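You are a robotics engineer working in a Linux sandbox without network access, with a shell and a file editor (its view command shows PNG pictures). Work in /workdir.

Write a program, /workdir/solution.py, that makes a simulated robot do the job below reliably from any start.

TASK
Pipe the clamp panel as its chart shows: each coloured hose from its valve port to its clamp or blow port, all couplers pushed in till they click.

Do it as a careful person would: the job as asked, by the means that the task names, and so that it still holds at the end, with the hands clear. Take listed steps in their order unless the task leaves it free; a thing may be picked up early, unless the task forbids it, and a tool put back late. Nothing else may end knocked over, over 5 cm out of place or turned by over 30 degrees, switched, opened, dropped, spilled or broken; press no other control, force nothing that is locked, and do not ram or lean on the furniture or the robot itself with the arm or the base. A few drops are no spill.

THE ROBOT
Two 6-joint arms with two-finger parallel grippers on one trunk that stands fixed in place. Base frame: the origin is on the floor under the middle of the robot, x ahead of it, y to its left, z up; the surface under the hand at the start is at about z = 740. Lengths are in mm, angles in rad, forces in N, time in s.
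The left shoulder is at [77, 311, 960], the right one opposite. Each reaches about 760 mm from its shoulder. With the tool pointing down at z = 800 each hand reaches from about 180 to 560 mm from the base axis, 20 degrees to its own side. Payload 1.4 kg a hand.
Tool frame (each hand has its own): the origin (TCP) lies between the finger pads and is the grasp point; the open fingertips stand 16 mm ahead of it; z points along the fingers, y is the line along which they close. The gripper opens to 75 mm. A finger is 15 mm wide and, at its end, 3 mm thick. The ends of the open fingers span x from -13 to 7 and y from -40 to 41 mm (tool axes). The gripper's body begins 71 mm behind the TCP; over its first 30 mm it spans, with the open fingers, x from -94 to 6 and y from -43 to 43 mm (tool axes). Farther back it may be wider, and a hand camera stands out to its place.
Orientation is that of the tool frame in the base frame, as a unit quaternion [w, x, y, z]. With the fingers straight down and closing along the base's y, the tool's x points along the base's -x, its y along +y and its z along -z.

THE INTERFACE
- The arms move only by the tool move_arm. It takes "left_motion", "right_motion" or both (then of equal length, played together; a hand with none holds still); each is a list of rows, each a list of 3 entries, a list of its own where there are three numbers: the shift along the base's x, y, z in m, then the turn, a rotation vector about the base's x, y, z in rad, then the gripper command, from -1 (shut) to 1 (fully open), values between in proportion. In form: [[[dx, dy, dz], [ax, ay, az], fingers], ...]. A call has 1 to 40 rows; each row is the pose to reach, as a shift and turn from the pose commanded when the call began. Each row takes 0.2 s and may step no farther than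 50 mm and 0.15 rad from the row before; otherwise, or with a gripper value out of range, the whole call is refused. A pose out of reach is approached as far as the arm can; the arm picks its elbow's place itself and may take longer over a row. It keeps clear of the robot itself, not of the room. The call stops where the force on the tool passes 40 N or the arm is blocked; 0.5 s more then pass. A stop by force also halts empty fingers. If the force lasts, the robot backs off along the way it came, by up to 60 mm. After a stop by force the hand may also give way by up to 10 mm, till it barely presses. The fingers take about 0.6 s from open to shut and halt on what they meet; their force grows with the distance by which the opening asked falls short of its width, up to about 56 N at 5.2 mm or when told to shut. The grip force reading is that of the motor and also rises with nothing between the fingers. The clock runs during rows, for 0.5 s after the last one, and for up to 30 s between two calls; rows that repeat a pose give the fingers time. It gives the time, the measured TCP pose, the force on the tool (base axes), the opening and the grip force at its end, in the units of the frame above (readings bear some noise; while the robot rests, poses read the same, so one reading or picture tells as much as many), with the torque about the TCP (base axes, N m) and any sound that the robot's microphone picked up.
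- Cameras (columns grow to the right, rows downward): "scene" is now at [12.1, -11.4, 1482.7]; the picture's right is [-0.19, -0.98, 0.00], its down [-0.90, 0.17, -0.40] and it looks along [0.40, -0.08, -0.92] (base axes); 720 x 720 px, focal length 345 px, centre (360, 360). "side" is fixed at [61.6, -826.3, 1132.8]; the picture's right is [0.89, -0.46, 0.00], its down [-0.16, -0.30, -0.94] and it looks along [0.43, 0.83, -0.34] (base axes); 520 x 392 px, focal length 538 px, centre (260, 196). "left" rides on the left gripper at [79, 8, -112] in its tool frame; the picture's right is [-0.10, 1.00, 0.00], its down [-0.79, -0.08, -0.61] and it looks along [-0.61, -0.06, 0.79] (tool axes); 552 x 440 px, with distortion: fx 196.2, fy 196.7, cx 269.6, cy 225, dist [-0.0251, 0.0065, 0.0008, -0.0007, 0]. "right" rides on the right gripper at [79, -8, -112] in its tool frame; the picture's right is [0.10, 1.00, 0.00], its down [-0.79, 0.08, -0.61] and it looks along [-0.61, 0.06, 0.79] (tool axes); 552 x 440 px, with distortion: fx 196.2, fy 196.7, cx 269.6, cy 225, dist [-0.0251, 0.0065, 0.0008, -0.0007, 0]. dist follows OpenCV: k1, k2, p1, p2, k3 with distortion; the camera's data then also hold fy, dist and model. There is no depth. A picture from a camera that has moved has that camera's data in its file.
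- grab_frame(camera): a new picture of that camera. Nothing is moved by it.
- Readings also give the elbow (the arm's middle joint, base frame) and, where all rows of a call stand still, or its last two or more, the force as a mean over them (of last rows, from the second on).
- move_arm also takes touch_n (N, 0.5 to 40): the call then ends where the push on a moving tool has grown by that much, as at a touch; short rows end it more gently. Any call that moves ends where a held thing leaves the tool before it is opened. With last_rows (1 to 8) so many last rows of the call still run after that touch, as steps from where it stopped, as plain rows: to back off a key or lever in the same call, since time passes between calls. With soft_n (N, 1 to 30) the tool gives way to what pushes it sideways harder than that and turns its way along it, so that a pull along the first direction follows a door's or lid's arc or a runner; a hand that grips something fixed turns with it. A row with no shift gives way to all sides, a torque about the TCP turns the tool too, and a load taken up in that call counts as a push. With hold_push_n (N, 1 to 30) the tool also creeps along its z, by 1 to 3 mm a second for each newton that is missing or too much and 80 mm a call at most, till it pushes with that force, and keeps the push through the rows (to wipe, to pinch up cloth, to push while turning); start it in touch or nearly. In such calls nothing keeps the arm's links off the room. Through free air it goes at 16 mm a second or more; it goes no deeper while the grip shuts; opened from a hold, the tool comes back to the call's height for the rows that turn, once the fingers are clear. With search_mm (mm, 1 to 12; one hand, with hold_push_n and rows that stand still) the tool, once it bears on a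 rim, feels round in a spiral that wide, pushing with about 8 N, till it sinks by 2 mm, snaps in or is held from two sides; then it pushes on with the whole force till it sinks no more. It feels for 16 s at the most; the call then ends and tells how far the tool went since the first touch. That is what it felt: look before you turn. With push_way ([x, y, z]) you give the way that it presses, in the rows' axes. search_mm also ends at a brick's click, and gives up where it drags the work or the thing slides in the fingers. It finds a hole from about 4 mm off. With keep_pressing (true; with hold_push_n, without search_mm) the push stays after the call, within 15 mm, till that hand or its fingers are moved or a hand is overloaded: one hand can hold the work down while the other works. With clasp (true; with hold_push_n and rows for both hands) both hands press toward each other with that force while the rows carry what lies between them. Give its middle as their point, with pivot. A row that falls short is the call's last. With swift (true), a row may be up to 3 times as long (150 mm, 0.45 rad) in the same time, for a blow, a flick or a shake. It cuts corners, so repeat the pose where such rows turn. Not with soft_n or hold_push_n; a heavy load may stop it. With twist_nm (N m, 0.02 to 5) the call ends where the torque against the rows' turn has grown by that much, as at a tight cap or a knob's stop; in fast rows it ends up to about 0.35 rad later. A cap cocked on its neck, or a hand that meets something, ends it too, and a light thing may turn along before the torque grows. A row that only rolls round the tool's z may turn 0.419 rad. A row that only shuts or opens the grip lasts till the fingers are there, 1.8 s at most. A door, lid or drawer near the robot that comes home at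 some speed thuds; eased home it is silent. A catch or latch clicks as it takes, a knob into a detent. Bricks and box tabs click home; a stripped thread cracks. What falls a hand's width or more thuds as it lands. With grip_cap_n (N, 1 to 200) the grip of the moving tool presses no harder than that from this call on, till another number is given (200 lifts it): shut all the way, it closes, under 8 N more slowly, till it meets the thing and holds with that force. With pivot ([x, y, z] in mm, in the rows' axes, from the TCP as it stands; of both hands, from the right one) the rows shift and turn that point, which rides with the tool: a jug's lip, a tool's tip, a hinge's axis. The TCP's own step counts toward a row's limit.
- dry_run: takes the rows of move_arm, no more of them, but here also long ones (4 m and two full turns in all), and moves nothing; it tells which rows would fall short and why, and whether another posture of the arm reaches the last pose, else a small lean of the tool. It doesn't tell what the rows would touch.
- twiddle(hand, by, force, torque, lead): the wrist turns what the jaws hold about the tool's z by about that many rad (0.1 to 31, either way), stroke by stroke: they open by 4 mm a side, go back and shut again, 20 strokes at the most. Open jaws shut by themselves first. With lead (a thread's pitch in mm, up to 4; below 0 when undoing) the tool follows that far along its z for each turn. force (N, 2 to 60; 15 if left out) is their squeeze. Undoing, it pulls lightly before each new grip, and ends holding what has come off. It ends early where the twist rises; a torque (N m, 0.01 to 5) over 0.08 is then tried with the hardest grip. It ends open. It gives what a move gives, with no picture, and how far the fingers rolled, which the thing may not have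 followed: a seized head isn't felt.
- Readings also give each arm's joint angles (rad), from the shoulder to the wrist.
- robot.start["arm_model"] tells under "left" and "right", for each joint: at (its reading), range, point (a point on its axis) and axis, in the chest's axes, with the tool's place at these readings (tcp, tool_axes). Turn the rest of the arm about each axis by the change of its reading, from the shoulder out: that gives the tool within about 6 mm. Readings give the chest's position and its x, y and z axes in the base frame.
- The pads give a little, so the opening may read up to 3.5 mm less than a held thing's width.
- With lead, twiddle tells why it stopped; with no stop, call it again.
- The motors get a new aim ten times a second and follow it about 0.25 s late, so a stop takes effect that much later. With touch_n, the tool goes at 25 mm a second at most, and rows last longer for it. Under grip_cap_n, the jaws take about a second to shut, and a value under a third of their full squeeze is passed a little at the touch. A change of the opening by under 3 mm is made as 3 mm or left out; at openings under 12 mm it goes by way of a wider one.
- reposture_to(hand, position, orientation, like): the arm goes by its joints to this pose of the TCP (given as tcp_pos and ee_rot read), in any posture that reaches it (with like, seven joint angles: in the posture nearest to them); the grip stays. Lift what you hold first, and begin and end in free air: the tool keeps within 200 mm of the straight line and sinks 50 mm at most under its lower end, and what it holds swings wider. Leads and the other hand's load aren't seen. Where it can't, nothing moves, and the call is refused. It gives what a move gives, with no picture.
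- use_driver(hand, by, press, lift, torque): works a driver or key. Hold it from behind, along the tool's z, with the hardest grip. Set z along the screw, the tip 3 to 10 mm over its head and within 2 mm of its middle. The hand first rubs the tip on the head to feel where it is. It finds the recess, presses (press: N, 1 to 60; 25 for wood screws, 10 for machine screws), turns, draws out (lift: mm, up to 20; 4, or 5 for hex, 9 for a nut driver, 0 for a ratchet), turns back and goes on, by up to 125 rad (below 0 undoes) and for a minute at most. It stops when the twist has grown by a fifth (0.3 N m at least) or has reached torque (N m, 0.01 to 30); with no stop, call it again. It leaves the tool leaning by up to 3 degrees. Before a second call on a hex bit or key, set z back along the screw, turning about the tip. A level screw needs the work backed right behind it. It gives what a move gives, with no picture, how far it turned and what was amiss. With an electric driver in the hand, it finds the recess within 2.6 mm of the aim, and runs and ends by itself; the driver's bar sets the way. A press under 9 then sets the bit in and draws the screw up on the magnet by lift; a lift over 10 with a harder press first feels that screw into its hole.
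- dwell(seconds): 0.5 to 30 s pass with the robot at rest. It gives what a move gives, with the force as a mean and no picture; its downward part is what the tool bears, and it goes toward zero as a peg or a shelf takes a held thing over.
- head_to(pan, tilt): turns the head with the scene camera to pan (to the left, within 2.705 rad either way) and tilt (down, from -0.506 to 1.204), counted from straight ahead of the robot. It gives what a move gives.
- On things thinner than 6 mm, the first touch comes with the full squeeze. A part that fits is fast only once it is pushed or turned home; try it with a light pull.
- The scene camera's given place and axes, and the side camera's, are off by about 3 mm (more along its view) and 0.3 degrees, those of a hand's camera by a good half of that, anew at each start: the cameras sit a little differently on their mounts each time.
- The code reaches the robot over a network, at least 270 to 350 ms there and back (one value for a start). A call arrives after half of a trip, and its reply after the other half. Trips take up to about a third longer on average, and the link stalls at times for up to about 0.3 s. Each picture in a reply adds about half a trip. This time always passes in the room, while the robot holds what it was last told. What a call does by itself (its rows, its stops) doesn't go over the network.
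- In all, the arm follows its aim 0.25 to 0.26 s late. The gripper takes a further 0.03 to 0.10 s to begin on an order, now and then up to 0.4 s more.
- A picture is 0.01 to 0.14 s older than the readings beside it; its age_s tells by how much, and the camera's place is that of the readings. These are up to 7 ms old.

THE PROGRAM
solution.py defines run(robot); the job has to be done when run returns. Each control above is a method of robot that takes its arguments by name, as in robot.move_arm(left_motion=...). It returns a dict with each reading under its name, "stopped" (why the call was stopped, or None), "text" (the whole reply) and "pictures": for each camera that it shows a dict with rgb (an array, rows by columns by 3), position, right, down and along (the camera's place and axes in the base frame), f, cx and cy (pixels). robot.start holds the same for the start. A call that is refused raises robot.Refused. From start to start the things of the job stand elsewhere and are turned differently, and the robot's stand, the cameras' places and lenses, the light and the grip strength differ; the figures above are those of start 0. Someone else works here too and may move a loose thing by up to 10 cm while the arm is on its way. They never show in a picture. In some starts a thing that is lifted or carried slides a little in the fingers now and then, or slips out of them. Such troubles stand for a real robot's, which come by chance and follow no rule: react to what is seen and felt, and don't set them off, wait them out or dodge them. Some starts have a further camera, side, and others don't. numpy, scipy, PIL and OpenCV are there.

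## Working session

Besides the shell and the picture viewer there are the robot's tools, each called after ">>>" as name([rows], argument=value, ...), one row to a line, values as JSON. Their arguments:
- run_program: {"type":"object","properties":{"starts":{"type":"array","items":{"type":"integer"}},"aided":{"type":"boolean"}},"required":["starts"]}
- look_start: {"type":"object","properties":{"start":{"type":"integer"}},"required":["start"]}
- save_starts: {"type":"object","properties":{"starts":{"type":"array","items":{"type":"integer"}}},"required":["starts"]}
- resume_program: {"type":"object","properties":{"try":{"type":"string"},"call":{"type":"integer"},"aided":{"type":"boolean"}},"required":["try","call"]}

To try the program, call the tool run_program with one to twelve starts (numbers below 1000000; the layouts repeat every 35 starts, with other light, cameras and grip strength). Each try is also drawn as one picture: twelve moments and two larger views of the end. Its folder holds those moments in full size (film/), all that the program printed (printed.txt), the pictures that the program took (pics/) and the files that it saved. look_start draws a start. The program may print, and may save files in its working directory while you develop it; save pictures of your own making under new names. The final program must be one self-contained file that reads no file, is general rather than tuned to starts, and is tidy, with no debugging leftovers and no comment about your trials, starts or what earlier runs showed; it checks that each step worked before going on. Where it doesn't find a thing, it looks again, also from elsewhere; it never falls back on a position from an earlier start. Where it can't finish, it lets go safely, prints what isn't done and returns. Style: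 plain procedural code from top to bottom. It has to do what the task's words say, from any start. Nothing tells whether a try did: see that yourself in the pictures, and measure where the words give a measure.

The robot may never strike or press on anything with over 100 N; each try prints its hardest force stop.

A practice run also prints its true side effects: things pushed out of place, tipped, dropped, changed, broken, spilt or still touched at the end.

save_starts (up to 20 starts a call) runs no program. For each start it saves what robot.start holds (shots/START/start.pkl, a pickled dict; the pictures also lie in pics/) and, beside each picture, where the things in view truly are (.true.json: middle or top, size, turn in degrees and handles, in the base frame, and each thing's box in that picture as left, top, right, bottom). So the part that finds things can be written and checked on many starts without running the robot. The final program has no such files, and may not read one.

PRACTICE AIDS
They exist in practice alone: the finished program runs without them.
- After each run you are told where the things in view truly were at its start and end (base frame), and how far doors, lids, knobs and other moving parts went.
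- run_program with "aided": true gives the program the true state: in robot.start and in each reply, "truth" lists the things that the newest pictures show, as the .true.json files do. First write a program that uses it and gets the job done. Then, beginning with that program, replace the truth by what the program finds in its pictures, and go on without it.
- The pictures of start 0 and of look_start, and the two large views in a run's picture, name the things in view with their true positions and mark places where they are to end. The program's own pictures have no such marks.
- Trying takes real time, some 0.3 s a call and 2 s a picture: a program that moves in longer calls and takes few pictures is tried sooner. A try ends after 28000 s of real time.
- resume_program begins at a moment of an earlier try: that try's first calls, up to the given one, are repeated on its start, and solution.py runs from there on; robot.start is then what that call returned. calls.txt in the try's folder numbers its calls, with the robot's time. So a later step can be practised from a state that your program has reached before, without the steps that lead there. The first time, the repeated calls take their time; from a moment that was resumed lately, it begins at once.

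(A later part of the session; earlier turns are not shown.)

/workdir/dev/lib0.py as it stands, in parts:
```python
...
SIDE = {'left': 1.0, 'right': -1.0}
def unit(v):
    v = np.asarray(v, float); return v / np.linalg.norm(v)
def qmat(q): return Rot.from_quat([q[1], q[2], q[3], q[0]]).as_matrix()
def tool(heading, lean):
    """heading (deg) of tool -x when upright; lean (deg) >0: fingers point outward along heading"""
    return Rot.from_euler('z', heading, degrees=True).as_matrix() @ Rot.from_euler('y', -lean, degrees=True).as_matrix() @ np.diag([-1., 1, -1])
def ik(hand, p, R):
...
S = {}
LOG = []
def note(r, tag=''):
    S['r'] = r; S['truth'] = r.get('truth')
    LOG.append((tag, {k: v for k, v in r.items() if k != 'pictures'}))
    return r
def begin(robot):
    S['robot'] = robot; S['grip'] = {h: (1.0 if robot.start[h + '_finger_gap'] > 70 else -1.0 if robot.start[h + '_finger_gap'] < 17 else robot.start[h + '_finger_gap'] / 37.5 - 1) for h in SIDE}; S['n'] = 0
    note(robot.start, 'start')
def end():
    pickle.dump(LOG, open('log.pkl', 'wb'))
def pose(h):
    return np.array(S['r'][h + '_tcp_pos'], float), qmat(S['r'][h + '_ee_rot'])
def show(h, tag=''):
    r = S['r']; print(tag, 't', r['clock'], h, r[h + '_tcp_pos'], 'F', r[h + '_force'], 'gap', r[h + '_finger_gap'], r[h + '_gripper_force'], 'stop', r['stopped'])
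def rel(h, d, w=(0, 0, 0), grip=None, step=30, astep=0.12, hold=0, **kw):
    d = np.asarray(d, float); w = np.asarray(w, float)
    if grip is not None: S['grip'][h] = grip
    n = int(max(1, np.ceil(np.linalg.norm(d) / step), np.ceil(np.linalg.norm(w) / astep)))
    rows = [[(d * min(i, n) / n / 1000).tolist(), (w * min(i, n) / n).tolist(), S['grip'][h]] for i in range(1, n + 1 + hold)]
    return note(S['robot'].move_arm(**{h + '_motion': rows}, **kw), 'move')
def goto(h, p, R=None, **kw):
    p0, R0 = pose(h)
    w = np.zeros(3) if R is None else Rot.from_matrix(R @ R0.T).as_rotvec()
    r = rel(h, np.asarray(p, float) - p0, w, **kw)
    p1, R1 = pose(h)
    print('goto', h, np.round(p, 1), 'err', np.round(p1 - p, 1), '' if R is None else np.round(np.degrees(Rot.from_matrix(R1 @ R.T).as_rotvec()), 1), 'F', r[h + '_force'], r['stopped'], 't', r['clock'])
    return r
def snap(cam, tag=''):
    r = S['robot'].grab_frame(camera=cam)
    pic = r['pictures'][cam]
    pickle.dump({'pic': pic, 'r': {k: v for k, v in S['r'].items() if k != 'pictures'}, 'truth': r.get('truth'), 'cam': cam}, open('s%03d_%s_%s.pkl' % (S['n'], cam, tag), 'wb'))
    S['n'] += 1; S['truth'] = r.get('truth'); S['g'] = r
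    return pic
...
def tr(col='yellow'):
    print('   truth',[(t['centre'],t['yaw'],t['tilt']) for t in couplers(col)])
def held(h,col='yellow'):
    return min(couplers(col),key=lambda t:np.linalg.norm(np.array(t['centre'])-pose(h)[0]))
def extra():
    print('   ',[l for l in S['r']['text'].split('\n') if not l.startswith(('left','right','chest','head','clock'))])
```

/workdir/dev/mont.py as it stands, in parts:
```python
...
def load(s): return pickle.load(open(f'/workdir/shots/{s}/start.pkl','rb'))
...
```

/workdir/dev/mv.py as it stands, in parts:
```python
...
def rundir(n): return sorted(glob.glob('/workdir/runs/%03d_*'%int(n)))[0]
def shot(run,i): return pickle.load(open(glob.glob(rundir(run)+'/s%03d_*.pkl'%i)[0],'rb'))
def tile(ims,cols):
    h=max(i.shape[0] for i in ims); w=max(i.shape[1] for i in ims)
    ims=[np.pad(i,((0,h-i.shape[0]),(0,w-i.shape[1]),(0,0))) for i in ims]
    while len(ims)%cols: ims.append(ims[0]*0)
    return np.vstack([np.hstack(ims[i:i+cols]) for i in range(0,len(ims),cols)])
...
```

>>> resume_program(try="006_start12", call=36, aided=true)

```text
start 12: the program ran to its end; ended at 59 s after 8 calls; force stops 0; side effects: air hose yellow b is still touched; picture: runs/007_start12/film.png
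truly, at the start (base frame, mm): red air hose middle [371.0, -314.0, 745.0]; red coupler middle [505.0, -354.0, 748.0], turned -108.0 degrees; red coupler middle [239.0, -267.0, 748.0], turned -108.0 degrees; blue air hose middle [387.0, 180.0, 745.0]; blue coupler middle [527.0, 166.0, 748.0], turned -94.0 degrees; blue coupler middle [247.0, 186.0, 748.0], turned -94.0 degrees; yellow air hose middle [378.0, -236.0, 745.0]; yellow coupler middle [515.0, -267.0, 748.0], turned -104.0 degrees; yellow coupler middle [244.0, -197.0, 748.0], turned -104.0 degrees; green air hose middle [459.0, 300.0, 745.0]; green coupler middle [598.0, 285.0, 748.0], turned -95.0 degrees; green coupler middle [319.0, 307.0, 748.0], turned -95.0 degrees; black air hose middle [453.0, 245.0, 745.0]; black coupler middle [593.0, 228.0, 748.0], turned -95.0 degrees; black coupler middle [314.0, 252.0, 748.0], turned -95.0 degrees; black knurled nut middle [290.0, -455.0, 748.0], turned -90.0 degrees
truly, at the end (base frame, mm): red air hose middle [371.0, -314.0, 745.0]; red coupler middle [505.0, -354.0, 748.0], turned -108.0 degrees; red coupler middle [239.0, -267.0, 748.0], turned -108.0 degrees; blue air hose middle [387.0, 180.0, 745.0]; blue coupler middle [527.0, 166.0, 748.0], turned -94.0 degrees; blue coupler middle [247.0, 186.0, 748.0], turned -94.0 degrees; yellow air hose middle [437.0, 25.0, 832.0]; yellow coupler middle [461.0, 134.0, 759.0], turned -11.0 degrees; yellow coupler middle [418.0, -55.0, 803.0], turned -20.0 degrees; green air hose middle [459.0, 300.0, 745.0]; green coupler middle [598.0, 285.0, 748.0], turned -95.0 degrees; green coupler middle [319.0, 307.0, 748.0], turned -95.0 degrees; black air hose middle [453.0, 245.0, 745.0]; black coupler middle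 [593.0, 228.0, 748.0], turned -95.0 degrees; black coupler middle [314.0, 252.0, 748.0], turned -95.0 degrees; black knurled nut middle [370.0, -455.0, 748.0], turned -90.0 degrees
   truth [([419.0, -54.0, 808.0], -21.0, 5), ([462.0, 135.0, 759.0], -10.0, 45)]
 t 51.2 right [414.3, -66.9, 803.1] F [-2.3, -0.4, 1.7] gap 14.6 59.5 stop stopped in row 4 (right hand): it sank and bears again, or is held from two sides; the commanded pose is now the measured one
    ['the right tool went since the first touch: [-1.1, -1.8, -7.3]', 'stopped in row 4 (right hand): it sank and bears again, or is held from two sides; the commanded pose is now the measured one']
   truth [([419.0, -56.0, 799.0], -20.0, 6), ([461.0, 134.0, 758.0], -11.0, 49)]
 t 54.2 right [414.4, -67.0, 803.0] F [-2.2, -1.2, 2.7] gap 14.6 60.5 stop None
    []
   truth [([419.0, -56.0, 799.0], -20.0, 6), ([461.0, 134.0, 758.0], -11.0, 49)]
 t 55.6 right [415.1, -67.7, 804.0] F [3.4, 2.2, -5.3] gap 14.6 59.9 stop None
    []
   truth [([419.0, -55.0, 799.0], -20.0, 6), ([461.0, 135.0, 758.0], -11.0, 48)]
 t 57.1 right [415.8, -68.4, 804.9] F [5.9, 8.7, -13.0] gap 14.6 59.4 stop None
    []
   truth [([419.0, -55.0, 799.0], -20.0, 5), ([461.0, 135.0, 758.0], -10.0, 47)]
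 t 58.7 right [415.1, -68.6, 808.7] F [5.4, 6.8, -9.6] gap 14.6 60.1 stop None
    []
   truth [([418.0, -55.0, 803.0], -20.0, 6), ([461.0, 134.0, 759.0], -11.0, 48)]
```

```bash
cd /workdir/dev && python3 -c "
from mv import *
ims=[cv2.resize(shot(r,i)['pic']['rgb'][150:260,215:325],None,fx=4.5,fy=4.5,interpolation=cv2.INTER_CUBIC) for r,i in [(5,0),(6,2),(7,1)]]
cv2.imwrite('../view/a.png',tile(ims,3)[:,:,::-1])"
cat > e6.py <<'E'
def run(robot):
    begin(robot)
    snap('side'); tr()
    for f in (10,15,20,25,30):
        rel('right',[0,0,0],hold=10,hold_push_n=f,push_way=[0,0,-1]); show('right'); extra(); tr()
    snap('right'); snap('side')
    rel('right',[0,0,0],hold=3); show('right'); extra(); tr()
    for i in range(3):
        rel('right',[0,0,4],hold=2); show('right'); extra(); tr()
    end()
E
cat lib0.py e6.py > ../solution.py
```

```text
(no output)
```

View /workdir/view/a.png

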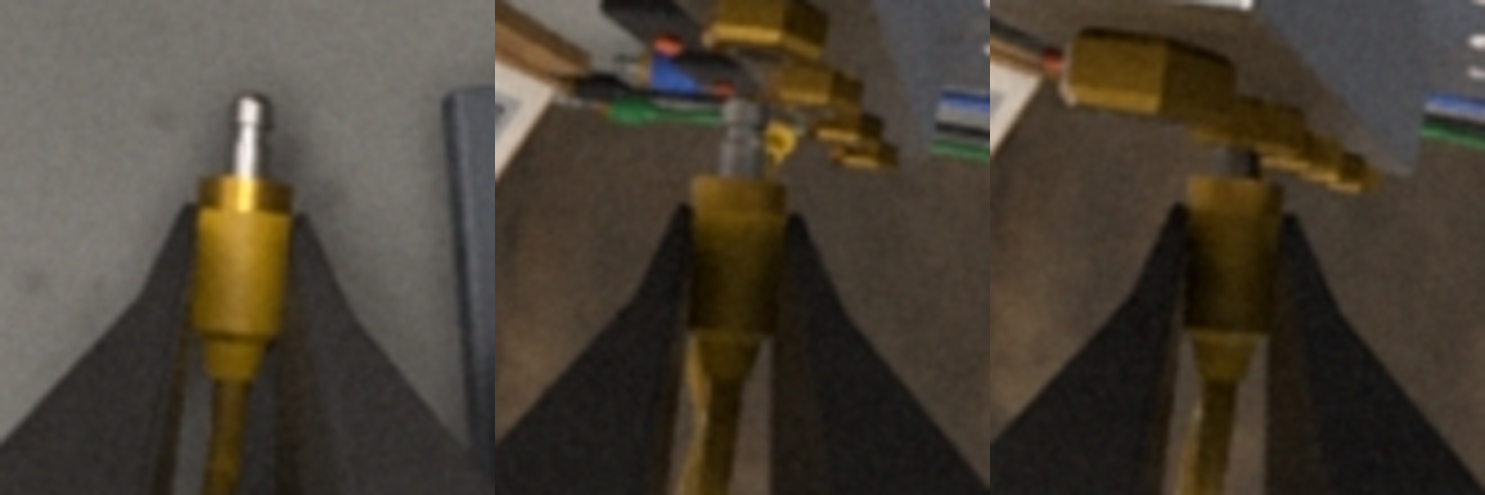

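>>> resume_program(try="007_start12", call=38, aided=true)

```text
start 12: the program ran to its end; ended at 72 s after 12 calls; force stops 2, the hardest at 47 N; side effects: air hose yellow b is still touched; picture: runs/008_start12/film.png
truly, at the start (base frame, mm): red air hose middle [371.0, -314.0, 745.0]; red coupler middle [505.0, -354.0, 748.0], turned -108.0 degrees; red coupler middle [239.0, -267.0, 748.0], turned -108.0 degrees; blue air hose middle [387.0, 180.0, 745.0]; blue coupler middle [527.0, 166.0, 748.0], turned -94.0 degrees; blue coupler middle [247.0, 186.0, 748.0], turned -94.0 degrees; yellow air hose middle [378.0, -236.0, 745.0]; yellow coupler middle [515.0, -267.0, 748.0], turned -104.0 degrees; yellow coupler middle [244.0, -197.0, 748.0], turned -104.0 degrees; green air hose middle [459.0, 300.0, 745.0]; green coupler middle [598.0, 285.0, 748.0], turned -95.0 degrees; green coupler middle [319.0, 307.0, 748.0], turned -95.0 degrees; black air hose middle [453.0, 245.0, 745.0]; black coupler middle [593.0, 228.0, 748.0], turned -95.0 degrees; black coupler middle [314.0, 252.0, 748.0], turned -95.0 degrees; black knurled nut middle [290.0, -455.0, 748.0], turned -90.0 degrees
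truly, at the end (base frame, mm): red air hose middle [371.0, -314.0, 745.0]; red coupler middle [505.0, -354.0, 748.0], turned -108.0 degrees; red coupler middle [239.0, -267.0, 748.0], turned -108.0 degrees; blue air hose middle [387.0, 180.0, 745.0]; blue coupler middle [527.0, 166.0, 748.0], turned -94.0 degrees; blue coupler middle [247.0, 186.0, 748.0], turned -94.0 degrees; yellow air hose middle [443.0, 29.0, 830.0]; yellow coupler middle [462.0, 137.0, 758.0], turned -11.0 degrees; yellow coupler middle [420.0, -54.0, 794.0], turned -19.0 degrees; green air hose middle [459.0, 300.0, 745.0]; green coupler middle [598.0, 285.0, 748.0], turned -95.0 degrees; green coupler middle [319.0, 307.0, 748.0], turned -95.0 degrees; black air hose middle [453.0, 245.0, 745.0]; black coupler middle [593.0, 228.0, 748.0], turned -95.0 degrees; black coupler middle [314.0, 252.0, 748.0], turned -95.0 degrees; black knurled nut middle [370.0, -455.0, 748.0], turned -90.0 degrees
   truth [([419.0, -56.0, 799.0], -20.0, 6), ([461.0, 134.0, 758.0], -11.0, 49)]
 t 54.9 right [414.4, -66.2, 800.9] F [-9.9, -14.7, 20.4] gap 14.6 59.5 stop None
    []
   truth [([419.0, -56.0, 799.0], -20.0, 5), ([461.0, 134.0, 759.0], -11.0, 49)]
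 t 58.0 right [414.6, -65.9, 801.8] F [-3.6, -10.0, 9.3] gap 14.6 60.1 stop None
    []
   truth [([419.0, -55.0, 799.0], -20.0, 5), ([461.0, 134.0, 759.0], -11.0, 48)]
 t 61.1 right [415.0, -64.0, 796.8] F [-12.1, -21.0, 27.7] gap 14.6 59.5 stop None
    []
   truth [([419.0, -55.0, 796.0], -19.0, 3), ([461.0, 136.0, 758.0], -10.0, 45)]
 t 63.3 right [415.6, -64.5, 799.1] F [-1.7, -5.4, 4.0] gap 14.6 59.4 stop stopped in row 7 (right hand): the force on the tool passed its limit at 44 N (the readings are from after the stop); the commanded pose is now the measured one
    ['stops so far: 1, the hardest at 44 N', 'stopped in row 7 (right hand): the force on the tool passed its limit at 44 N (the readings are from after the stop); the commanded pose is now the measured one']
   truth [([419.0, -55.0, 796.0], -19.0, 3), ([461.0, 136.0, 758.0], -10.0, 45)]
 t 65.0 right [416.1, -63.6, 796.8] F [-2.8, -6.4, 1.0] gap 14.6 60.1 stop stopped in row 4 (right hand): the force on the tool passed its limit at 47 N (the readings are from after the stop); the commanded pose is now the measured one
    ['heard: snap', 'stops so far: 2, the hardest at 47 N', 'stopped in row 4 (right hand): the force on the tool passed its limit at 47 N (the readings are from after the stop); the commanded pose is now the measured one']
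   truth [([420.0, -55.0, 794.0], -19.0, 2), ([462.0, 136.0, 758.0], -11.0, 43)]
 t 67.8 right [416.4, -63.8, 796.8] F [-3.5, -6.9, 2.4] gap 14.6 60.5 stop None
    ['stops so far: 2, the hardest at 47 N']
   truth [([420.0, -55.0, 794.0], -19.0, 2), ([462.0, 136.0, 758.0], -11.0, 43)]
 t 69.2 right [416.6, -64.0, 797.7] F [1.5, -1.3, -4.0] gap 14.6 60.4 stop None
    ['stops so far: 2, the hardest at 47 N']
   truth [([420.0, -55.0, 794.0], -19.0, 2), ([462.0, 137.0, 758.0], -11.0, 42)]
 t 70.8 right [417.4, -65.4, 798.4] F [4.2, 4.4, -9.7] gap 14.6 59.9 stop None
    ['stops so far: 2, the hardest at 47 N']
   truth [([420.0, -54.0, 794.0], -19.0, 3), ([462.0, 137.0, 758.0], -11.0, 41)]
 t 72.2 right [417.9, -65.9, 798.9] F [8.9, 7.5, -15.0] gap 14.6 59.7 stop None
    ['stops so far: 2, the hardest at 47 N']
   truth [([420.0, -54.0, 794.0], -19.0, 3), ([462.0, 137.0, 758.0], -11.0, 41)]
```

```bash
cd /workdir/dev && cat >> lib0.py <<'E'
def fk(hand, q):
    """tool pose and Jacobian (mm, rad) for the joint angles used by ik"""
    r = np.array([np.cos(q[0]), np.sin(q[0]), 0]); n = np.array([-r[1], r[0], 0]); up = np.array([0, 0, 1.])
    along = lambda a: r * np.sin(a) + up * np.cos(a)
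    p1 = np.array([60, 300 * SIDE[hand], 960.]); p2 = p1 + 20 * r; p3 = p2 + 264 * along(q[1]); p4 = p3 + 252.3 * along(q[1] + q[2] - 0.240)
    ph = q[1] + q[2] + q[3]; p5 = p4 + 73.9 * along(ph); x0 = along(ph + np.pi / 2)
    z = along(ph) * np.cos(q[4]) + n * np.sin(q[4]); x = x0 * np.cos(q[5]) + np.cross(z, x0) * np.sin(q[5])
    p = p5 + 44 * x + 166.5 * z
    ax = np.array([up, n, n, n, x0, z]); ax[4] = np.cross(along(ph), n)
    J = np.vstack([np.cross(ax, p - np.array([p1, p2, p3, p4, p5, p5])).T, ax.T])
    return p, np.array([x, np.cross(z, x), z]).T, J
E
cat > idk.py <<'E'
from lib0 import *
from mv import rundir
np.set_printoptions(precision=3,suppress=True,linewidth=200)
for run,step in ((6,4),(4,5)):
    L=pickle.load(open(rundir(run)+'/log.pkl','rb'))
    L=[r for t,r in L][-11 if run==6 else -7:]
    p0=np.array(L[0]['right_tcp_pos']); R0=qmat(L[0]['right_ee_rot'])
    A=[];B=[]
    for i,r in enumerate(L):
        q,_=ik('right',r['right_tcp_pos'],qmat(r['right_ee_rot'])); qc,_=ik('right',p0-[0,0,step*i],R0)
        p,R,J=fk('right',q)
        tau=-J.T@np.r_[np.array(r['right_force'])/1000,r['right_wrist_torque']]
        print(np.abs(p-r['right_tcp_pos']).max().round(2),qc-q,tau); A.append(qc-q); B.append(tau)
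    A=np.array(A);B=np.array(B)
    print([np.polyfit(A[:,j],B[:,j],1)[0].round(1) for j in range(6)])
L=pickle.load(open(rundir(3)+'/log.pkl','rb'))
for t,r in L:
    o=[]
    for h in SIDE:
        q,_=ik(h,r[h+'_tcp_pos'],qmat(r[h+'_ee_rot'])); p,R,J=fk(h,q)
        o.append(-J.T@np.r_[np.array(r[h+'_force'])/1000,r[h+'_wrist_torque']])
    print(*o)
E
python3 idk.py
```

```text
0.0 [0. 0. 0. 0. 0. 0.] [-0.393  0.024 -0.601 -0.301 -0.259 -0.084]
0.0 [-0.001  0.004 -0.002 -0.001 -0.001  0.001] [-0.325  0.132 -0.49  -0.211 -0.203 -0.015]
0.0 [ 0.     0.003  0.    -0.001 -0.003  0.001] [0.275 0.629 0.506 0.212 0.026 0.03 ]
0.0 [-0.     0.006  0.003 -0.008 -0.005  0.001] [ 0.389  1.817  0.108  0.095 -0.316  0.019]
0.0 [ 0.005  0.012  0.001 -0.007 -0.019 -0.007] [ 1.616  4.166  0.495  0.268 -0.433 -0.022]
0.0 [ 0.009  0.019 -0.001 -0.005 -0.031 -0.015] [ 3.347  5.912 -0.204 -0.003 -0.454 -0.063]
0.0 [ 0.012  0.02  -0.002  0.009 -0.049 -0.02 ] [ 3.818  7.34  -0.337  0.08  -0.796 -0.135]
0.0 [ 0.011  0.022 -0.001  0.021 -0.058 -0.023] [ 4.143  7.464 -0.452  0.122 -0.757 -0.141]
0.0 [ 0.009  0.022 -0.001  0.039 -0.066 -0.031] [ 3.844  7.445  0.164  0.449 -0.747 -0.237]
0.0 [ 0.006  0.022  0.001  0.053 -0.076 -0.035] [ 2.724  7.357  0.458  0.638 -1.082 -0.333]
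0.0 [ 0.008  0.022 -0.     0.069 -0.089 -0.04 ] [ 2.546  7.375 -0.422  0.418 -1.335 -0.358]
[np.float64(348.8), np.float64(357.7), np.float64(182.9), np.float64(7.5), np.float64(11.8), np.float64(8.2)]
0.0 [0. 0. 0. 0. 0. 0.] [-0.255  0.284 -0.391 -0.689 -0.268 -0.086]
0.0 [ 0.001 -0.003  0.003 -0.003 -0.     0.001] [-0.188 -0.222 -0.695 -0.477 -0.019  0.005]
0.0 [ 0.     0.     0.001 -0.003 -0.003  0.001] [-0.009  0.019  0.099  0.048 -0.005 -0.031]
0.0 [ 0.     0.003 -0.001 -0.004 -0.001  0.   ] [ 0.086  0.44  -0.358 -0.544  0.096  0.079]
0.0 [ 0.002  0.006  0.007 -0.027 -0.006  0.001] [ 0.023  2.355  1.234 -0.754 -0.373 -0.074]
0.0 [ 0.003  0.011  0.008 -0.051 -0.007 -0.   ] [ 0.392  4.069  2.154 -1.277 -0.271  0.005]
0.0 [ 0.004  0.018  0.013 -0.069 -0.009 -0.   ] [ 1.061  6.553  4.167 -1.47  -0.267  0.005]
[np.float64(249.5), np.float64(337.4), np.float64(339.3), np.float64(16.2), np.float64(29.5), np.float64(-10.6)]
[ 0.121  0.026 -0.328 -0.329  0.059 -0.039] [-0.307 -0.106 -0.189 -0.099 -0.146 -0.036]
[ 0.213 -0.23  -0.854 -0.414  0.238  0.143] [ 0.281 -0.031 -0.127 -0.087  0.174  0.034]
[-0.356 -0.17  -0.492 -0.159 -0.243 -0.005] [ 0.152 -0.535 -1.443 -0.642 -0.009 -0.131]
[-0.042 -0.117 -0.477 -0.248  0.003  0.086] [-0.361 -0.614 -1.759 -1.25  -0.07   0.062]
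[-0.029 -0.211 -0.619 -0.317 -0.04   0.046] [ 0.518 -1.029 -2.546 -2.152  0.171  0.173]
[ 0.091 -0.116 -0.387 -0.177  0.02   0.065] [0.124 0.17  1.849 1.725 0.067 0.141]
[ 0.072 -0.087 -0.593 -0.423  0.042  0.072] [-0.37  -0.543 -1.537 -1.281 -0.067 -0.098]
[ 0.033 -0.18  -0.757 -0.441  0.032  0.072] [0.334 0.57  1.614 1.041 0.175 0.126]
[-0.093 -0.02  -0.694 -0.585 -0.079  0.049] [-0.461 -0.039 -0.327 -0.258 -0.143 -0.103]
[ 0.039 -0.208 -0.49  -0.18   0.024  0.08 ] [ 0.231 -0.292 -1.752 -1.275  0.244  0.077]
[ 0.012 -0.652 -1.886 -1.378 -0.077 -0.13 ] [ 0.075 -0.041 -0.565 -0.452  0.067  0.037]
[-0.1   -1.119 -2.161 -1.768 -0.05  -0.037] [-0.253 -0.192 -0.918 -0.604 -0.156 -0.034]
[-0.485 -0.938 -2.056 -1.445 -0.101  0.202] [-0.06  -0.247 -0.734 -0.423 -0.023  0.001]
[ 0.054 -0.922 -2.377 -1.886  0.021  0.191] [ 0.023 -0.216 -0.596 -0.273  0.027  0.005]
[ 0.006  0.224  0.755  0.387  0.009 -0.036] [-0.158 -0.213 -0.649 -0.37  -0.066  0.042]
[ 0.048 -0.578 -1.728 -0.948  0.068 -0.016] [-0.249 -0.291 -1.011 -0.597 -0.159 -0.01 ]
```

```bash
cd /workdir/dev && cat >> lib0.py <<'E'
KJ = np.array([340, 340, 340, 11, 11, 11.])
def lean_for(h, F, at, T=(0, 0, 0)):
    """command offset (shift, turn) that makes the arm exert force F at point `at`"""
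    p, R = pose(h); q, _ = ik(h, p, R); p0, R0, J = fk(h, q)
    F = np.asarray(F, float)
    tau = J.T @ np.r_[F / 1000, np.cross((np.asarray(at) - p) / 1000, F) + np.asarray(T)]
    p1, R1, _ = fk(h, q + tau / KJ)
    return p + p1 - p0, R1 @ R0.T @ R
CMD = {}
def path(h, poses, **kw):
    p0, R0 = CMD[h]
    rows = [[((p - p0) / 1000).tolist(), Rot.from_matrix(R @ R0.T).as_rotvec().tolist(), S['grip'][h]] for p, R in poses]
    r = note(S['robot'].move_arm(**{h + '_motion': rows}, **kw), 'move')
    CMD[h] = pose(h) if r['stopped'] else poses[-1]
    LOG[-1][1]['cmd'] = CMD[h]
    return r
def line(h, p, R=None, n=1, hold=0, **kw):
    p0, R0 = CMD[h]; R = R0 if R is None else R; w = Rot.from_matrix(R @ R0.T).as_rotvec(); p = np.asarray(p, float)
    n = int(max(n, np.ceil(np.linalg.norm(p - p0) / 40), np.ceil(np.linalg.norm(w) / 0.13)))
    return path(h, [(p0 + (p - p0) * min(i, n) / n, Rot.from_rotvec(w * min(i, n) / n).as_matrix() @ R0) for i in range(1, n + hold + 1)], **kw)
E
cat > e7.py <<'E'
def run(robot):
    begin(robot); h='right'
    snap('side'); tr()
    rel(h,[0,0,4],np.radians(4.5)*np.array([-np.sin(1.22),np.cos(1.22),0])); show(h); tr()
    for i in range(2):
        rel(h,np.array([420,-54.5,809])-held(h)['centre']); show(h); tr()
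    CMD[h]=pose(h); P,R=pose(h)
    fw=np.array([np.cos(1.22),np.sin(1.22),0]); lf=np.array([-fw[1],fw[0],0])
    for ax,name in ((fw,'fw'),(lf,'lf')):
      for o in (-5,-4,-3,-2,-1,0,1,2,3,4,5):
        line(h,P+ax*o+[0,0,6],R)
        line(h,P+ax*o,R)
        a=pose(h)[0]-P; ta=held(h)['centre']
        line(h,P+ax*o-[0,0,4],R)
        pp,RR=lean_for(h,[0,0,-3],pose(h)[0]+fw*8-[0,0,35])
        line(h,pp,RR,n=2)
        b=pose(h)[0]-P; t=held(h)
        print(name,o,'before',np.round([a@fw,a@lf,a[2]],1),ta,'after',np.round([b@fw,b@lf,b[2]],1),t['centre'],t['tilt'],S['r']['right_force'])
        line(h,pose(h)[0]+[0,0,5],R)
    end()
E
cat lib0.py e7.py > ../solution.py
```

```text
(no output)
```

>>> resume_program(try="006_start12", call=36, aided=true)

```text
start 12: the program ran to its end; ended at 179 s after 114 calls; force stops 0; side effects: air hose yellow b is still touched; picture: runs/009_start12/film.png
truly, at the start (base frame, mm): red air hose middle [371.0, -314.0, 745.0]; red coupler middle [505.0, -354.0, 748.0], turned -108.0 degrees; red coupler middle [239.0, -267.0, 748.0], turned -108.0 degrees; blue air hose middle [387.0, 180.0, 745.0]; blue coupler middle [527.0, 166.0, 748.0], turned -94.0 degrees; blue coupler middle [247.0, 186.0, 748.0], turned -94.0 degrees; yellow air hose middle [378.0, -236.0, 745.0]; yellow coupler middle [515.0, -267.0, 748.0], turned -104.0 degrees; yellow coupler middle [244.0, -197.0, 748.0], turned -104.0 degrees; green air hose middle [459.0, 300.0, 745.0]; green coupler middle [598.0, 285.0, 748.0], turned -95.0 degrees; green coupler middle [319.0, 307.0, 748.0], turned -95.0 degrees; black air hose middle [453.0, 245.0, 745.0]; black coupler middle [593.0, 228.0, 748.0], turned -95.0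 degrees; black coupler middle [314.0, 252.0, 748.0], turned -95.0 degrees; black knurled nut middle [290.0, -455.0, 748.0], turned -90.0 degrees
truly, at the end (base frame, mm): red air hose middle [371.0, -314.0, 745.0]; red coupler middle [505.0, -354.0, 748.0], turned -108.0 degrees; red coupler middle [239.0, -267.0, 748.0], turned -108.0 degrees; blue air hose middle [387.0, 180.0, 745.0]; blue coupler middle [527.0, 166.0, 748.0], turned -94.0 degrees; blue coupler middle [247.0, 186.0, 748.0], turned -94.0 degrees; yellow air hose middle [439.0, 31.0, 836.0]; yellow coupler middle [460.0, 137.0, 758.0], turned -11.0 degrees; yellow coupler middle [419.0, -54.0, 809.0], turned -19.0 degrees; green air hose middle [459.0, 300.0, 745.0]; green coupler middle [598.0, 285.0, 748.0], turned -95.0 degrees; green coupler middle [319.0, 307.0, 748.0], turned -95.0 degrees; black air hose middle [453.0, 245.0, 745.0]; black coupler middle [593.0, 228.0, 748.0], turned -95.0 degrees; black coupler middle [314.0, 252.0, 748.0], turned -95.0 degrees; black knurled nut middle [370.0, -455.0, 748.0], turned -90.0 degrees
 808.0] after [-3.1 -1.2 -2.5] [420.0, -57.0, 807.0] 6 [-1.7, 0.3, 1.9]
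fw -4 before [-3.8 -0.6  0.5] [418.0, -57.0, 809.0] after [-2.3 -0.9 -2.7] [420.0, -56.0, 807.0] 6 [0.8, 1.4, 2.0]
fw -3 before [-3.  -1.   0.5] [419.0, -56.0, 810.0] after [-2.  -0.9 -3.2] [420.0, -55.0, 806.0] 6 [-0.5, 0.5, 1.9]
fw -2 before [-1.4  0.1  0.7] [420.0, -56.0, 810.0] after [-1.7 -0.7 -4.2] [419.0, -54.0, 805.0] 6 [-3.1, -0.3, 3.8]
fw -1 before [-0.9 -0.1  0.2] [419.0, -55.0, 809.0] after [-1.1  0.  -4.4] [419.0, -54.0, 805.0] 6 [1.8, 0.4, 1.9]
fw 0 before [ 0.3 -0.2  0.7] [420.0, -54.0, 810.0] after [-1.  -0.1 -5. ] [419.0, -54.0, 805.0] 6 [2.1, 0.7, 3.0]
fw 1 before [ 1.  -0.7 -0.7] [421.0, -53.0, 808.0] after [ 0.1  0.6 -4.5] [420.0, -54.0, 805.0] 6 [1.5, 1.7, 1.7]
fw 2 before [ 2.  -0.6 -0.2] [421.0, -53.0, 809.0] after [ 0.9  0.2 -4.5] [420.0, -53.0, 805.0] 6 [-2.9, -1.5, 1.9]
fw 3 before [ 2.8 -0.3 -0.1] [421.0, -52.0, 809.0] after [ 1.9 -0.7 -2.7] [421.0, -52.0, 807.0] 6 [-3.9, -2.4, 5.0]
fw 4 before [ 4.1 -0.7 -0.1] [422.0, -51.0, 809.0] after [ 3.4 -0.  -2. ] [421.0, -51.0, 808.0] 6 [-1.5, -0.8, 5.7]
fw 5 before [ 5.2 -0.   0.4] [422.0, -50.0, 809.0] after [ 7.1 -1.6 -2.1] [424.0, -48.0, 808.0] 6 [-3.0, -2.5, 5.3]
lf -5 before [-0.3 -6.4 -0.5] [425.0, -55.0, 809.0] after [ 0.9 -6.6 -2. ] [426.0, -54.0, 808.0] 6 [-0.5, -0.5, 2.6]
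lf -4 before [-0.  -4.9  0.8] [424.0, -56.0, 809.0] after [ 0.9 -5.9 -1.9] [426.0, -55.0, 808.0] 6 [-2.9, -0.9, 4.7]
lf -3 before [-0.1 -3.3 -0.1] [423.0, -56.0, 809.0] after [ 1.7 -4.6 -2.3] [425.0, -54.0, 808.0] 6 [-3.4, -0.7, 4.2]
lf -2 before [ 0.1 -2.   0.1] [422.0, -55.0, 809.0] after [-0.  -2.2 -2.7] [422.0, -55.0, 807.0] 6 [-4.9, -2.1, 4.9]
lf -1 before [ 0.4 -0.7  0.4] [421.0, -55.0, 809.0] after [-0.8 -0.5 -5.1] [419.0, -54.0, 804.0] 6 [-3.0, -0.6, 4.0]
lf 0 before [-0.1 -0.9  0.1] [420.0, -54.0, 809.0] after [-0.5 -0.3 -4.9] [419.0, -54.0, 805.0] 7 [1.0, 0.0, 3.1]
lf 1 before [ 0.1 -0.4  0.7] [420.0, -53.0, 810.0] after [-0.5  0.2 -5. ] [419.0, -54.0, 805.0] 7 [-2.5, 0.5, 2.6]
lf 2 before [-0.1  1.5  0.8] [418.0, -54.0, 810.0] after [-1.   0.9 -4.3] [419.0, -54.0, 805.0] 7 [0.5, 0.7, -1.0]
lf 3 before [-0.4  2.4  0.6] [417.0, -54.0, 809.0] after [-0.1  1.7 -4.8] [418.0, -54.0, 805.0] 7 [-0.4, 0.1, 2.7]
lf 4 before [-0.4  3.9 -0.3] [416.0, -53.0, 809.0] after [-0.6  1.4 -4.8] [418.0, -53.0, 805.0] 7 [0.6, -0.5, 2.9]
lf 5 before [-0.8  5.2 -0.7] [415.0, -53.0, 808.0] after [-1.   1.5 -4.4] [418.0, -53.0, 806.0] 7 [1.5, 0.9, 3.3]
```

```bash
cd /workdir; head -18 runs/009*/printed.txt
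```

```text
   truth [([419.0, -54.0, 808.0], -21.0, 5), ([462.0, 135.0, 759.0], -10.0, 45)]
 t 48.8 right [414.6, -65.3, 817.1] F [1.2, -0.1, -4.5] gap 14.6 60.0 stop None
   truth [([419.0, -55.0, 810.0], -21.0, 6), ([462.0, 136.0, 758.0], -10.0, 44)]
 t 49.9 right [415.5, -64.4, 816.4] F [-1.3, -1.0, 0.8] gap 14.6 59.9 stop None
   truth [([420.0, -54.0, 810.0], -21.0, 6), ([462.0, 136.0, 758.0], -10.0, 43)]
 t 51.0 right [415.4, -64.8, 815.1] F [0.0, 0.4, 0.7] gap 14.6 59.7 stop None
   truth [([420.0, -54.0, 809.0], -21.0, 6), ([462.0, 136.0, 758.0], -10.0, 43)]
fw -5 before [-5.2 -0.8 -0.3] [418.0, -58.0, 808.0] after [-3.1 -1.2 -2.5] [420.0, -57.0, 807.0] 6 [-1.7, 0.3, 1.9]
fw -4 before [-3.8 -0.6  0.5] [418.0, -57.0, 809.0] after [-2.3 -0.9 -2.7] [420.0, -56.0, 807.0] 6 [0.8, 1.4, 2.0]
fw -3 before [-3.  -1.   0.5] [419.0, -56.0, 810.0] after [-2.  -0.9 -3.2] [420.0, -55.0, 806.0] 6 [-0.5, 0.5, 1.9]
fw -2 before [-1.4  0.1  0.7] [420.0, -56.0, 810.0] after [-1.7 -0.7 -4.2] [419.0, -54.0, 805.0] 6 [-3.1, -0.3, 3.8]
fw -1 before [-0.9 -0.1  0.2] [419.0, -55.0, 809.0] after [-1.1  0.  -4.4] [419.0, -54.0, 805.0] 6 [1.8, 0.4, 1.9]
fw 0 before [ 0.3 -0.2  0.7] [420.0, -54.0, 810.0] after [-1.  -0.1 -5. ] [419.0, -54.0, 805.0] 6 [2.1, 0.7, 3.0]
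fw 1 before [ 1.  -0.7 -0.7] [421.0, -53.0, 808.0] after [ 0.1  0.6 -4.5] [420.0, -54.0, 805.0] 6 [1.5, 1.7, 1.7]
fw 2 before [ 2.  -0.6 -0.2] [421.0, -53.0, 809.0] after [ 0.9  0.2 -4.5] [420.0, -53.0, 805.0] 6 [-2.9, -1.5, 1.9]
fw 3 before [ 2.8 -0.3 -0.1] [421.0, -52.0, 809.0] after [ 1.9 -0.7 -2.7] [421.0, -52.0, 807.0] 6 [-3.9, -2.4, 5.0]
fw 4 before [ 4.1 -0.7 -0.1] [422.0, -51.0, 809.0] after [ 3.4 -0.  -2. ] [421.0, -51.0, 808.0] 6 [-1.5, -0.8, 5.7]
fw 5 before [ 5.2 -0.   0.4] [422.0, -50.0, 809.0] after [ 7.1 -1.6 -2.1] [424.0, -48.0, 808.0] 6 [-3.0, -2.5, 5.3]
```

```bash
cd /workdir/dev && cat > e8.py <<'E'
from scipy.optimize import least_squares
def run(robot):
    begin(robot); h='right'
    snap('side'); tr()
    rel(h,[0,0,12]); CMD[h]=pose(h); P,R=pose(h)
    fw=np.array([np.cos(1.22),np.sin(1.22),0]); lf=np.array([-fw[1],fw[0],0])
    D=[]
    for a in np.arange(0,6.28,0.5):
        line(h,P,Rot.from_rotvec(0.12*np.array([np.cos(a),np.sin(a),0])).as_matrix()@R); D.append((pose(h)[1],held(h)['tilt']))
    d0=R.T@[0,0,-1]
    s=least_squares(lambda x:[np.degrees(np.arccos(-(M@unit(d0+x))[2]))-t for M,t in D]+[x@d0*100],np.array([0.01,0.01,0]))
    d=unit(d0+s.x); print('axis in tool',d,'in base',R@d,np.round(s.fun,1))
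    R=Rot.align_vectors([[0,0,-1]],[R@d])[0].as_matrix()@R
    for name,w in (('0',0*fw),('roll3',3*fw),('roll-3',-3*fw),('pitch3',3*lf),('pitch-3',-3*lf),('roll6',6*fw),('pitch6',6*lf),('pitch-6',-6*lf),('0',0*fw)):
        M=Rot.from_rotvec(np.radians(w)).as_matrix()@R
        line(h,P,M)
        for i in range(3):
            line(h,CMD[h][0]+np.array([419.7,-54.3,789.5])-20*(M@d)-held(h)['centre'])
        p0=CMD[h][0]; a=pose(h)[0]; print(name,held(h)['centre'],held(h)['tilt'])
        line(h,p0-[0,0,5])
        for f in (2,2,4,6,9)+((12,15,18,21,24,27) if name=='0' and len(LOG)>40 else ()):
            me=pose(h); pp,RR=lean_for(h,[0,0,-f],me[0]+fw*8-[0,0,35])
            line(h,np.r_[p0[:2],me[0][2]-1]+pp-me[0],RR@me[1].T@M,n=2)
            t=held(h); print('    ',f,np.round(pose(h)[0]-a,1),t['centre'],t['tilt'],S['r']['right_force'],S['r'].get('heard'))
        line(h,np.r_[p0[:2],pose(h)[0][2]],M)
        line(h,p0+[0,0,12],M,n=3); print('   out',held(h)['centre'],S['r']['right_force'])
    end()
E
cat lib0.py e8.py > ../solution.py
```

```text
(no output)
```

>>> resume_program(try="006_start12", call=36, aided=true)

```text
start 12: the program ran to its end; ended at 207 s after 129 calls; force stops 0; side effects: air hose yellow b is still touched; picture: runs/010_start12/film.png
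truly, at the start (base frame, mm): red air hose middle [371.0, -314.0, 745.0]; red coupler middle [505.0, -354.0, 748.0], turned -108.0 degrees; red coupler middle [239.0, -267.0, 748.0], turned -108.0 degrees; blue air hose middle [387.0, 180.0, 745.0]; blue coupler middle [527.0, 166.0, 748.0], turned -94.0 degrees; blue coupler middle [247.0, 186.0, 748.0], turned -94.0 degrees; yellow air hose middle [378.0, -236.0, 745.0]; yellow coupler middle [515.0, -267.0, 748.0], turned -104.0 degrees; yellow coupler middle [244.0, -197.0, 748.0], turned -104.0 degrees; green air hose middle [459.0, 300.0, 745.0]; green coupler middle [598.0, 285.0, 748.0], turned -95.0 degrees; green coupler middle [319.0, 307.0, 748.0], turned -95.0 degrees; black air hose middle [453.0, 245.0, 745.0]; black coupler middle [593.0, 228.0, 748.0], turned -95.0 degrees; black coupler middle [314.0, 252.0, 748.0], turned -95.0 degrees; black knurled nut middle [290.0, -455.0, 748.0], turned -90.0 degrees
truly, at the end (base frame, mm): red air hose middle [371.0, -314.0, 745.0]; red coupler middle [505.0, -354.0, 748.0], turned -108.0 degrees; red coupler middle [239.0, -267.0, 748.0], turned -108.0 degrees; blue air hose middle [387.0, 180.0, 745.0]; blue coupler middle [527.0, 166.0, 748.0], turned -94.0 degrees; blue coupler middle [247.0, 186.0, 748.0], turned -94.0 degrees; yellow air hose middle [446.0, 27.0, 844.0]; yellow coupler middle [467.0, 131.0, 763.0], turned -14.0 degrees; yellow coupler middle [421.0, -54.0, 819.0], turned -19.0 degrees; green air hose middle [459.0, 300.0, 745.0]; green coupler middle [598.0, 285.0, 748.0], turned -95.0 degrees; green coupler middle [319.0, 307.0, 748.0], turned -95.0 degrees; black air hose middle [453.0, 245.0, 745.0]; black coupler middle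 [593.0, 228.0, 748.0], turned -95.0 degrees; black coupler middle [314.0, 252.0, 748.0], turned -95.0 degrees; black knurled nut middle [370.0, -455.0, 748.0], turned -90.0 degrees
.2, 1.1] None
     2 [ 0.3 -0.2 -4.5] [419.0, -56.0, 805.0] 3 [-0.5, -0.8, 2.9] None
     4 [ 0.5 -0.9 -5.5] [419.0, -56.0, 804.0] 3 [-2.4, -1.0, 4.1] None
     6 [ 0.2 -0.9 -7. ] [419.0, -56.0, 803.0] 3 [-2.8, -1.5, 7.0] None
     9 [ 0.5 -1.9 -9.8] [419.0, -56.0, 801.0] 3 [0.8, 2.1, 6.8] None
   out [420.0, -55.0, 819.0] [-0.2, 0.2, -3.6]
roll6 [423.0, -56.0, 810.0] 6
     2 [-0.8  0.  -4.9] [422.0, -55.0, 805.0] 6 [1.4, 0.4, 1.7] None
     2 [-0.6 -0.2 -5.1] [422.0, -55.0, 805.0] 6 [-3.5, -0.2, 2.8] None
     4 [-0.7 -1.3 -6.2] [422.0, -55.0, 804.0] 6 [-2.1, 0.0, 3.9] None
     6 [-1.  -1.1 -7.9] [422.0, -56.0, 803.0] 6 [-2.2, 0.6, 5.4] None
     9 [-0.9 -1.8 -9.4] [422.0, -56.0, 802.0] 6 [0.5, 0.4, 8.6] None
   out [423.0, -55.0, 819.0] [-0.5, 0.3, -2.6]
pitch6 [422.0, -51.0, 810.0] 6
     2 [-1.2 -0.7 -4.5] [420.0, -53.0, 805.0] 6 [0.0, -0.1, -1.0] None
     2 [-0.6 -1.2 -5. ] [421.0, -53.0, 805.0] 6 [-5.2, -2.0, 3.7] None
     4 [-1.6 -1.8 -6.3] [420.0, -53.0, 804.0] 7 [0.3, -0.8, 4.4] None
     6 [-1.6 -2.5 -7.5] [420.0, -53.0, 803.0] 7 [-0.4, -0.1, 6.0] None
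     9 [-1.5 -3.1 -9.1] [421.0, -53.0, 803.0] 6 [1.1, 0.1, 7.2] None
   out [422.0, -52.0, 819.0] [0.1, 1.2, -4.4]
pitch-6 [419.0, -57.0, 809.0] 6
     2 [ 1.  -0.6 -4.5] [420.0, -56.0, 805.0] 6 [-1.0, 0.0, 1.0] None
     2 [ 1.  -0.3 -4.8] [420.0, -56.0, 805.0] 6 [-2.6, -1.1, 3.0] None
     4 [ 0.4 -0.4 -6. ] [420.0, -57.0, 804.0] 6 [-2.1, 0.1, 5.5] None
     6 [ 0.5 -2.  -7.3] [419.0, -57.0, 803.0] 6 [1.0, 1.5, 5.1] None
     9 [ 0.4 -1.7 -8.7] [419.0, -57.0, 803.0] 6 [-0.1, -0.1, 8.2] None
   out [420.0, -56.0, 819.0] [3.1, 3.3, -3.6]
0 [420.0, -54.0, 810.0] 0
     2 [ 0.1 -0.3 -5. ] [420.0, -54.0, 805.0] 0 [1.5, 0.0, 1.2] None
     2 [ 0.1 -0.3 -5. ] [420.0, -54.0, 805.0] 0 [1.5, 0.7, 1.6] None
     4 [ 0.  -1.5 -6. ] [420.0, -55.0, 804.0] 0 [-0.2, 0.0, 3.4] None
     6 [-0.4 -1.7 -7.3] [420.0, -55.0, 804.0] 0 [1.5, 1.2, 4.7] None
     9 [  0.1  -3.1 -10.3] [420.0, -55.0, 801.0] 1 [2.5, 2.4, 4.3] None
     12 [ -1.3  -3.6 -13.9] [420.0, -55.0, 799.0] 1 [2.4, 2.0, 7.9] None
     15 [ -1.9  -4.4 -16.5] [420.0, -55.0, 798.0] 1 [-0.9, 1.6, 16.3] None
     18 [ -2.6  -4.6 -21. ] [420.0, -55.0, 794.0] 1 [-0.6, 0.5, 16.8] snap
     21 [ -5.2  -6.  -25.3] [420.0, -55.0, 794.0] 1 [-1.9, -0.7, 21.7] None
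     24 [ -6.8  -5.7 -27.8] [420.0, -55.0, 794.0] 1 [-4.1, -1.9, 29.5] None
     27 [ -7.2  -5.7 -28.8] [420.0, -55.0, 794.0] 0 [-4.7, -3.4, 36.4] None
   out [421.0, -54.0, 819.0] [-0.5, 1.0, -1.9]
```

```bash
cd /workdir; head -42 runs/010*/printed.txt
```

```text
   truth [([419.0, -54.0, 808.0], -21.0, 5), ([462.0, 135.0, 759.0], -10.0, 45)]
axis in tool [ 0.831794   -0.07864869  0.54948442] in base [ 0.0787401  -0.01952332 -0.99670399] [ 0.4  0.3 -0.   0.5 -0.1  0.5  0.3 -0.2  0.  -0.1  0.1  0.2 -0.2 -0. ]
0 [420.0, -54.0, 809.0] 0
     2 [-0.6 -0.3 -4.9] [420.0, -54.0, 805.0] 0 [-2.0, 0.5, 0.9] None
     2 [-0.6 -0.3 -5.3] [420.0, -55.0, 805.0] 0 [-2.3, -0.8, 4.4] None
     4 [-1.1 -0.9 -6.3] [420.0, -55.0, 804.0] 0 [-1.3, 0.2, 3.7] None
     6 [-0.9 -2.  -7.7] [420.0, -55.0, 803.0] 0 [-0.4, 1.2, 5.3] None
     9 [ -1.   -2.4 -10.7] [420.0, -55.0, 801.0] 1 [1.1, 4.7, 2.2] None
   out [420.0, -55.0, 820.0] [-0.5, 0.9, -2.9]
roll3 [421.0, -55.0, 809.0] 3
     2 [-0.1  0.  -4.2] [421.0, -55.0, 805.0] 3 [-1.7, -0.1, 1.1] None
     2 [-0.1  0.  -4.2] [421.0, -55.0, 805.0] 3 [-0.7, 1.2, 1.1] None
     4 [-0.4 -0.9 -5.5] [421.0, -55.0, 804.0] 3 [1.3, 0.2, 3.4] None
     6 [-0.4 -1.7 -6.9] [421.0, -55.0, 803.0] 3 [-2.0, 0.4, 5.6] None
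     9 [-0.4 -2.5 -9.9] [421.0, -55.0, 801.0] 2 [1.4, 4.0, 5.0] None
   out [420.0, -55.0, 819.0] [1.8, 0.3, 0.1]
roll-3 [418.0, -54.0, 809.0] 3
     2 [ 0.4 -0.2 -4.4] [419.0, -54.0, 805.0] 3 [1.1, 0.1, 0.1] None
     2 [ 0.7 -0.4 -4.4] [419.0, -54.0, 805.0] 3 [1.4, 1.0, 0.2] None
     4 [ 0.8 -1.5 -5.3] [419.0, -54.0, 804.0] 3 [1.0, 0.6, 3.4] None
     6 [ 0.2 -1.3 -6.6] [419.0, -55.0, 804.0] 3 [-1.0, -0.5, 4.2] None
     9 [ 0.6 -2.8 -9.7] [419.0, -55.0, 801.0] 4 [2.7, 0.7, 5.4] None
   out [418.0, -53.0, 819.0] [1.2, 1.1, -2.8]
pitch3 [420.0, -53.0, 809.0] 3
     2 [-0.6 -0.7 -4.2] [420.0, -54.0, 805.0] 3 [1.7, 0.3, 0.9] None
     2 [-0.6 -0.7 -4.3] [420.0, -54.0, 805.0] 3 [0.8, 0.4, 0.8] None
     4 [-0.6 -1.5 -4.9] [420.0, -54.0, 805.0] 3 [4.6, 0.9, 1.9] None
     6 [-0.3 -2.1 -5.8] [420.0, -54.0, 804.0] 3 [2.9, 0.7, 2.0] None
     9 [-0.5 -3.2 -7.5] [420.0, -54.0, 804.0] 3 [2.8, 1.7, 6.2] None
   out [419.0, -55.0, 819.0] [-3.6, -0.1, -0.1]
pitch-3 [419.0, -56.0, 808.0] 3
     2 [ 0.4 -0.7 -3.9] [419.0, -56.0, 805.0] 3 [1.4, 1.2, 1.1] None
     2 [ 0.3 -0.2 -4.5] [419.0, -56.0, 805.0] 3 [-0.5, -0.8, 2.9] None
     4 [ 0.5 -0.9 -5.5] [419.0, -56.0, 804.0] 3 [-2.4, -1.0, 4.1] None
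     6 [ 0.2 -0.9 -7. ] [419.0, -56.0, 803.0] 3 [-2.8, -1.5, 7.0] None
     9 [ 0.5 -1.9 -9.8] [419.0, -56.0, 801.0] 3 [0.8, 2.1, 6.8] None
   out [420.0, -55.0, 819.0] [-0.2, 0.2, -3.6]
roll6 [423.0, -56.0, 810.0] 6
     2 [-0.8  0.  -4.9] [422.0, -55.0, 805.0] 6 [1.4, 0.4, 1.7] None
     2 [-0.6 -0.2 -5.1] [422.0, -55.0, 805.0] 6 [-3.5, -0.2, 2.8] None
     4 [-0.7 -1.3 -6.2] [422.0, -55.0, 804.0] 6 [-2.1, 0.0, 3.9] None
     6 [-1.  -1.1 -7.9] [422.0, -56.0, 803.0] 6 [-2.2, 0.6, 5.4] None
```

```bash
cd /workdir/dev && cat > e9.py <<'E'
def run(robot):
    begin(robot)
    rng=np.random.default_rng(1)
    goto('left',[250,430,1000],tool(0,0)); goto('right',[250,-430,1000],tool(0,0)); snap('scene')
    for h in ('right','left'):
        s=SIDE[h]; n=0
        while n<26:
            R=tool(-s*rng.uniform(0,120),rng.uniform(-20,50))
            R=Rot.from_rotvec(R[:,0]*np.radians(rng.uniform(-20,20))).as_matrix()@R
            view=R@unit([rng.uniform(-0.2,0.05),0,1])
            cam=np.array([350,0,760])+rng.uniform(-30,30,3)*[1,1,0]-view*rng.uniform(220,340)
            p=cam-R@[79,0,-112]
            pts=p+np.array([[0,0,16],[-94,0,-71],[79,0,-112],[-44,0,-166]])@R.T
            if pts[:,2].min()<850 or pts[:,0].min()<230 or pts[:,0].max()>520 or ik(h,p,R)[1]<0.15: continue
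            p0,R0=pose(h); w=Rot.from_matrix(R@R0.T).as_rotvec()
            if min(ik(h,p0+(p-p0)*t,Rot.from_rotvec(w*t).as_matrix()@R0)[1] for t in np.linspace(0,1,9))<0.05: continue
            goto(h,p,R,hold=1); snap(h); n+=1
        goto(h,[250,430*s,1000],tool(0,0))
    goto('right',[350,-60,900],tool(0,0),grip=-0.6); snap('side'); snap('scene'); snap('right')
    for p,R in [([350,100,960],tool(-90,55)),([300,100,1020],tool(-60,55)),([420,120,900],tool(-50,50))]:
        goto('left',p,R); snap('left')
    goto('right',[300,-430,1000],tool(-27,0)); snap('side')
    goto('right',[300,-430,1000],tool(63,0)); snap('side')
    goto('right',[300,-430,1000],tool(63,0),grip=1,hold=3); snap('side')
    end()
E
cat lib0.py e9.py > ../solution.py
```

```text
(no output)
```

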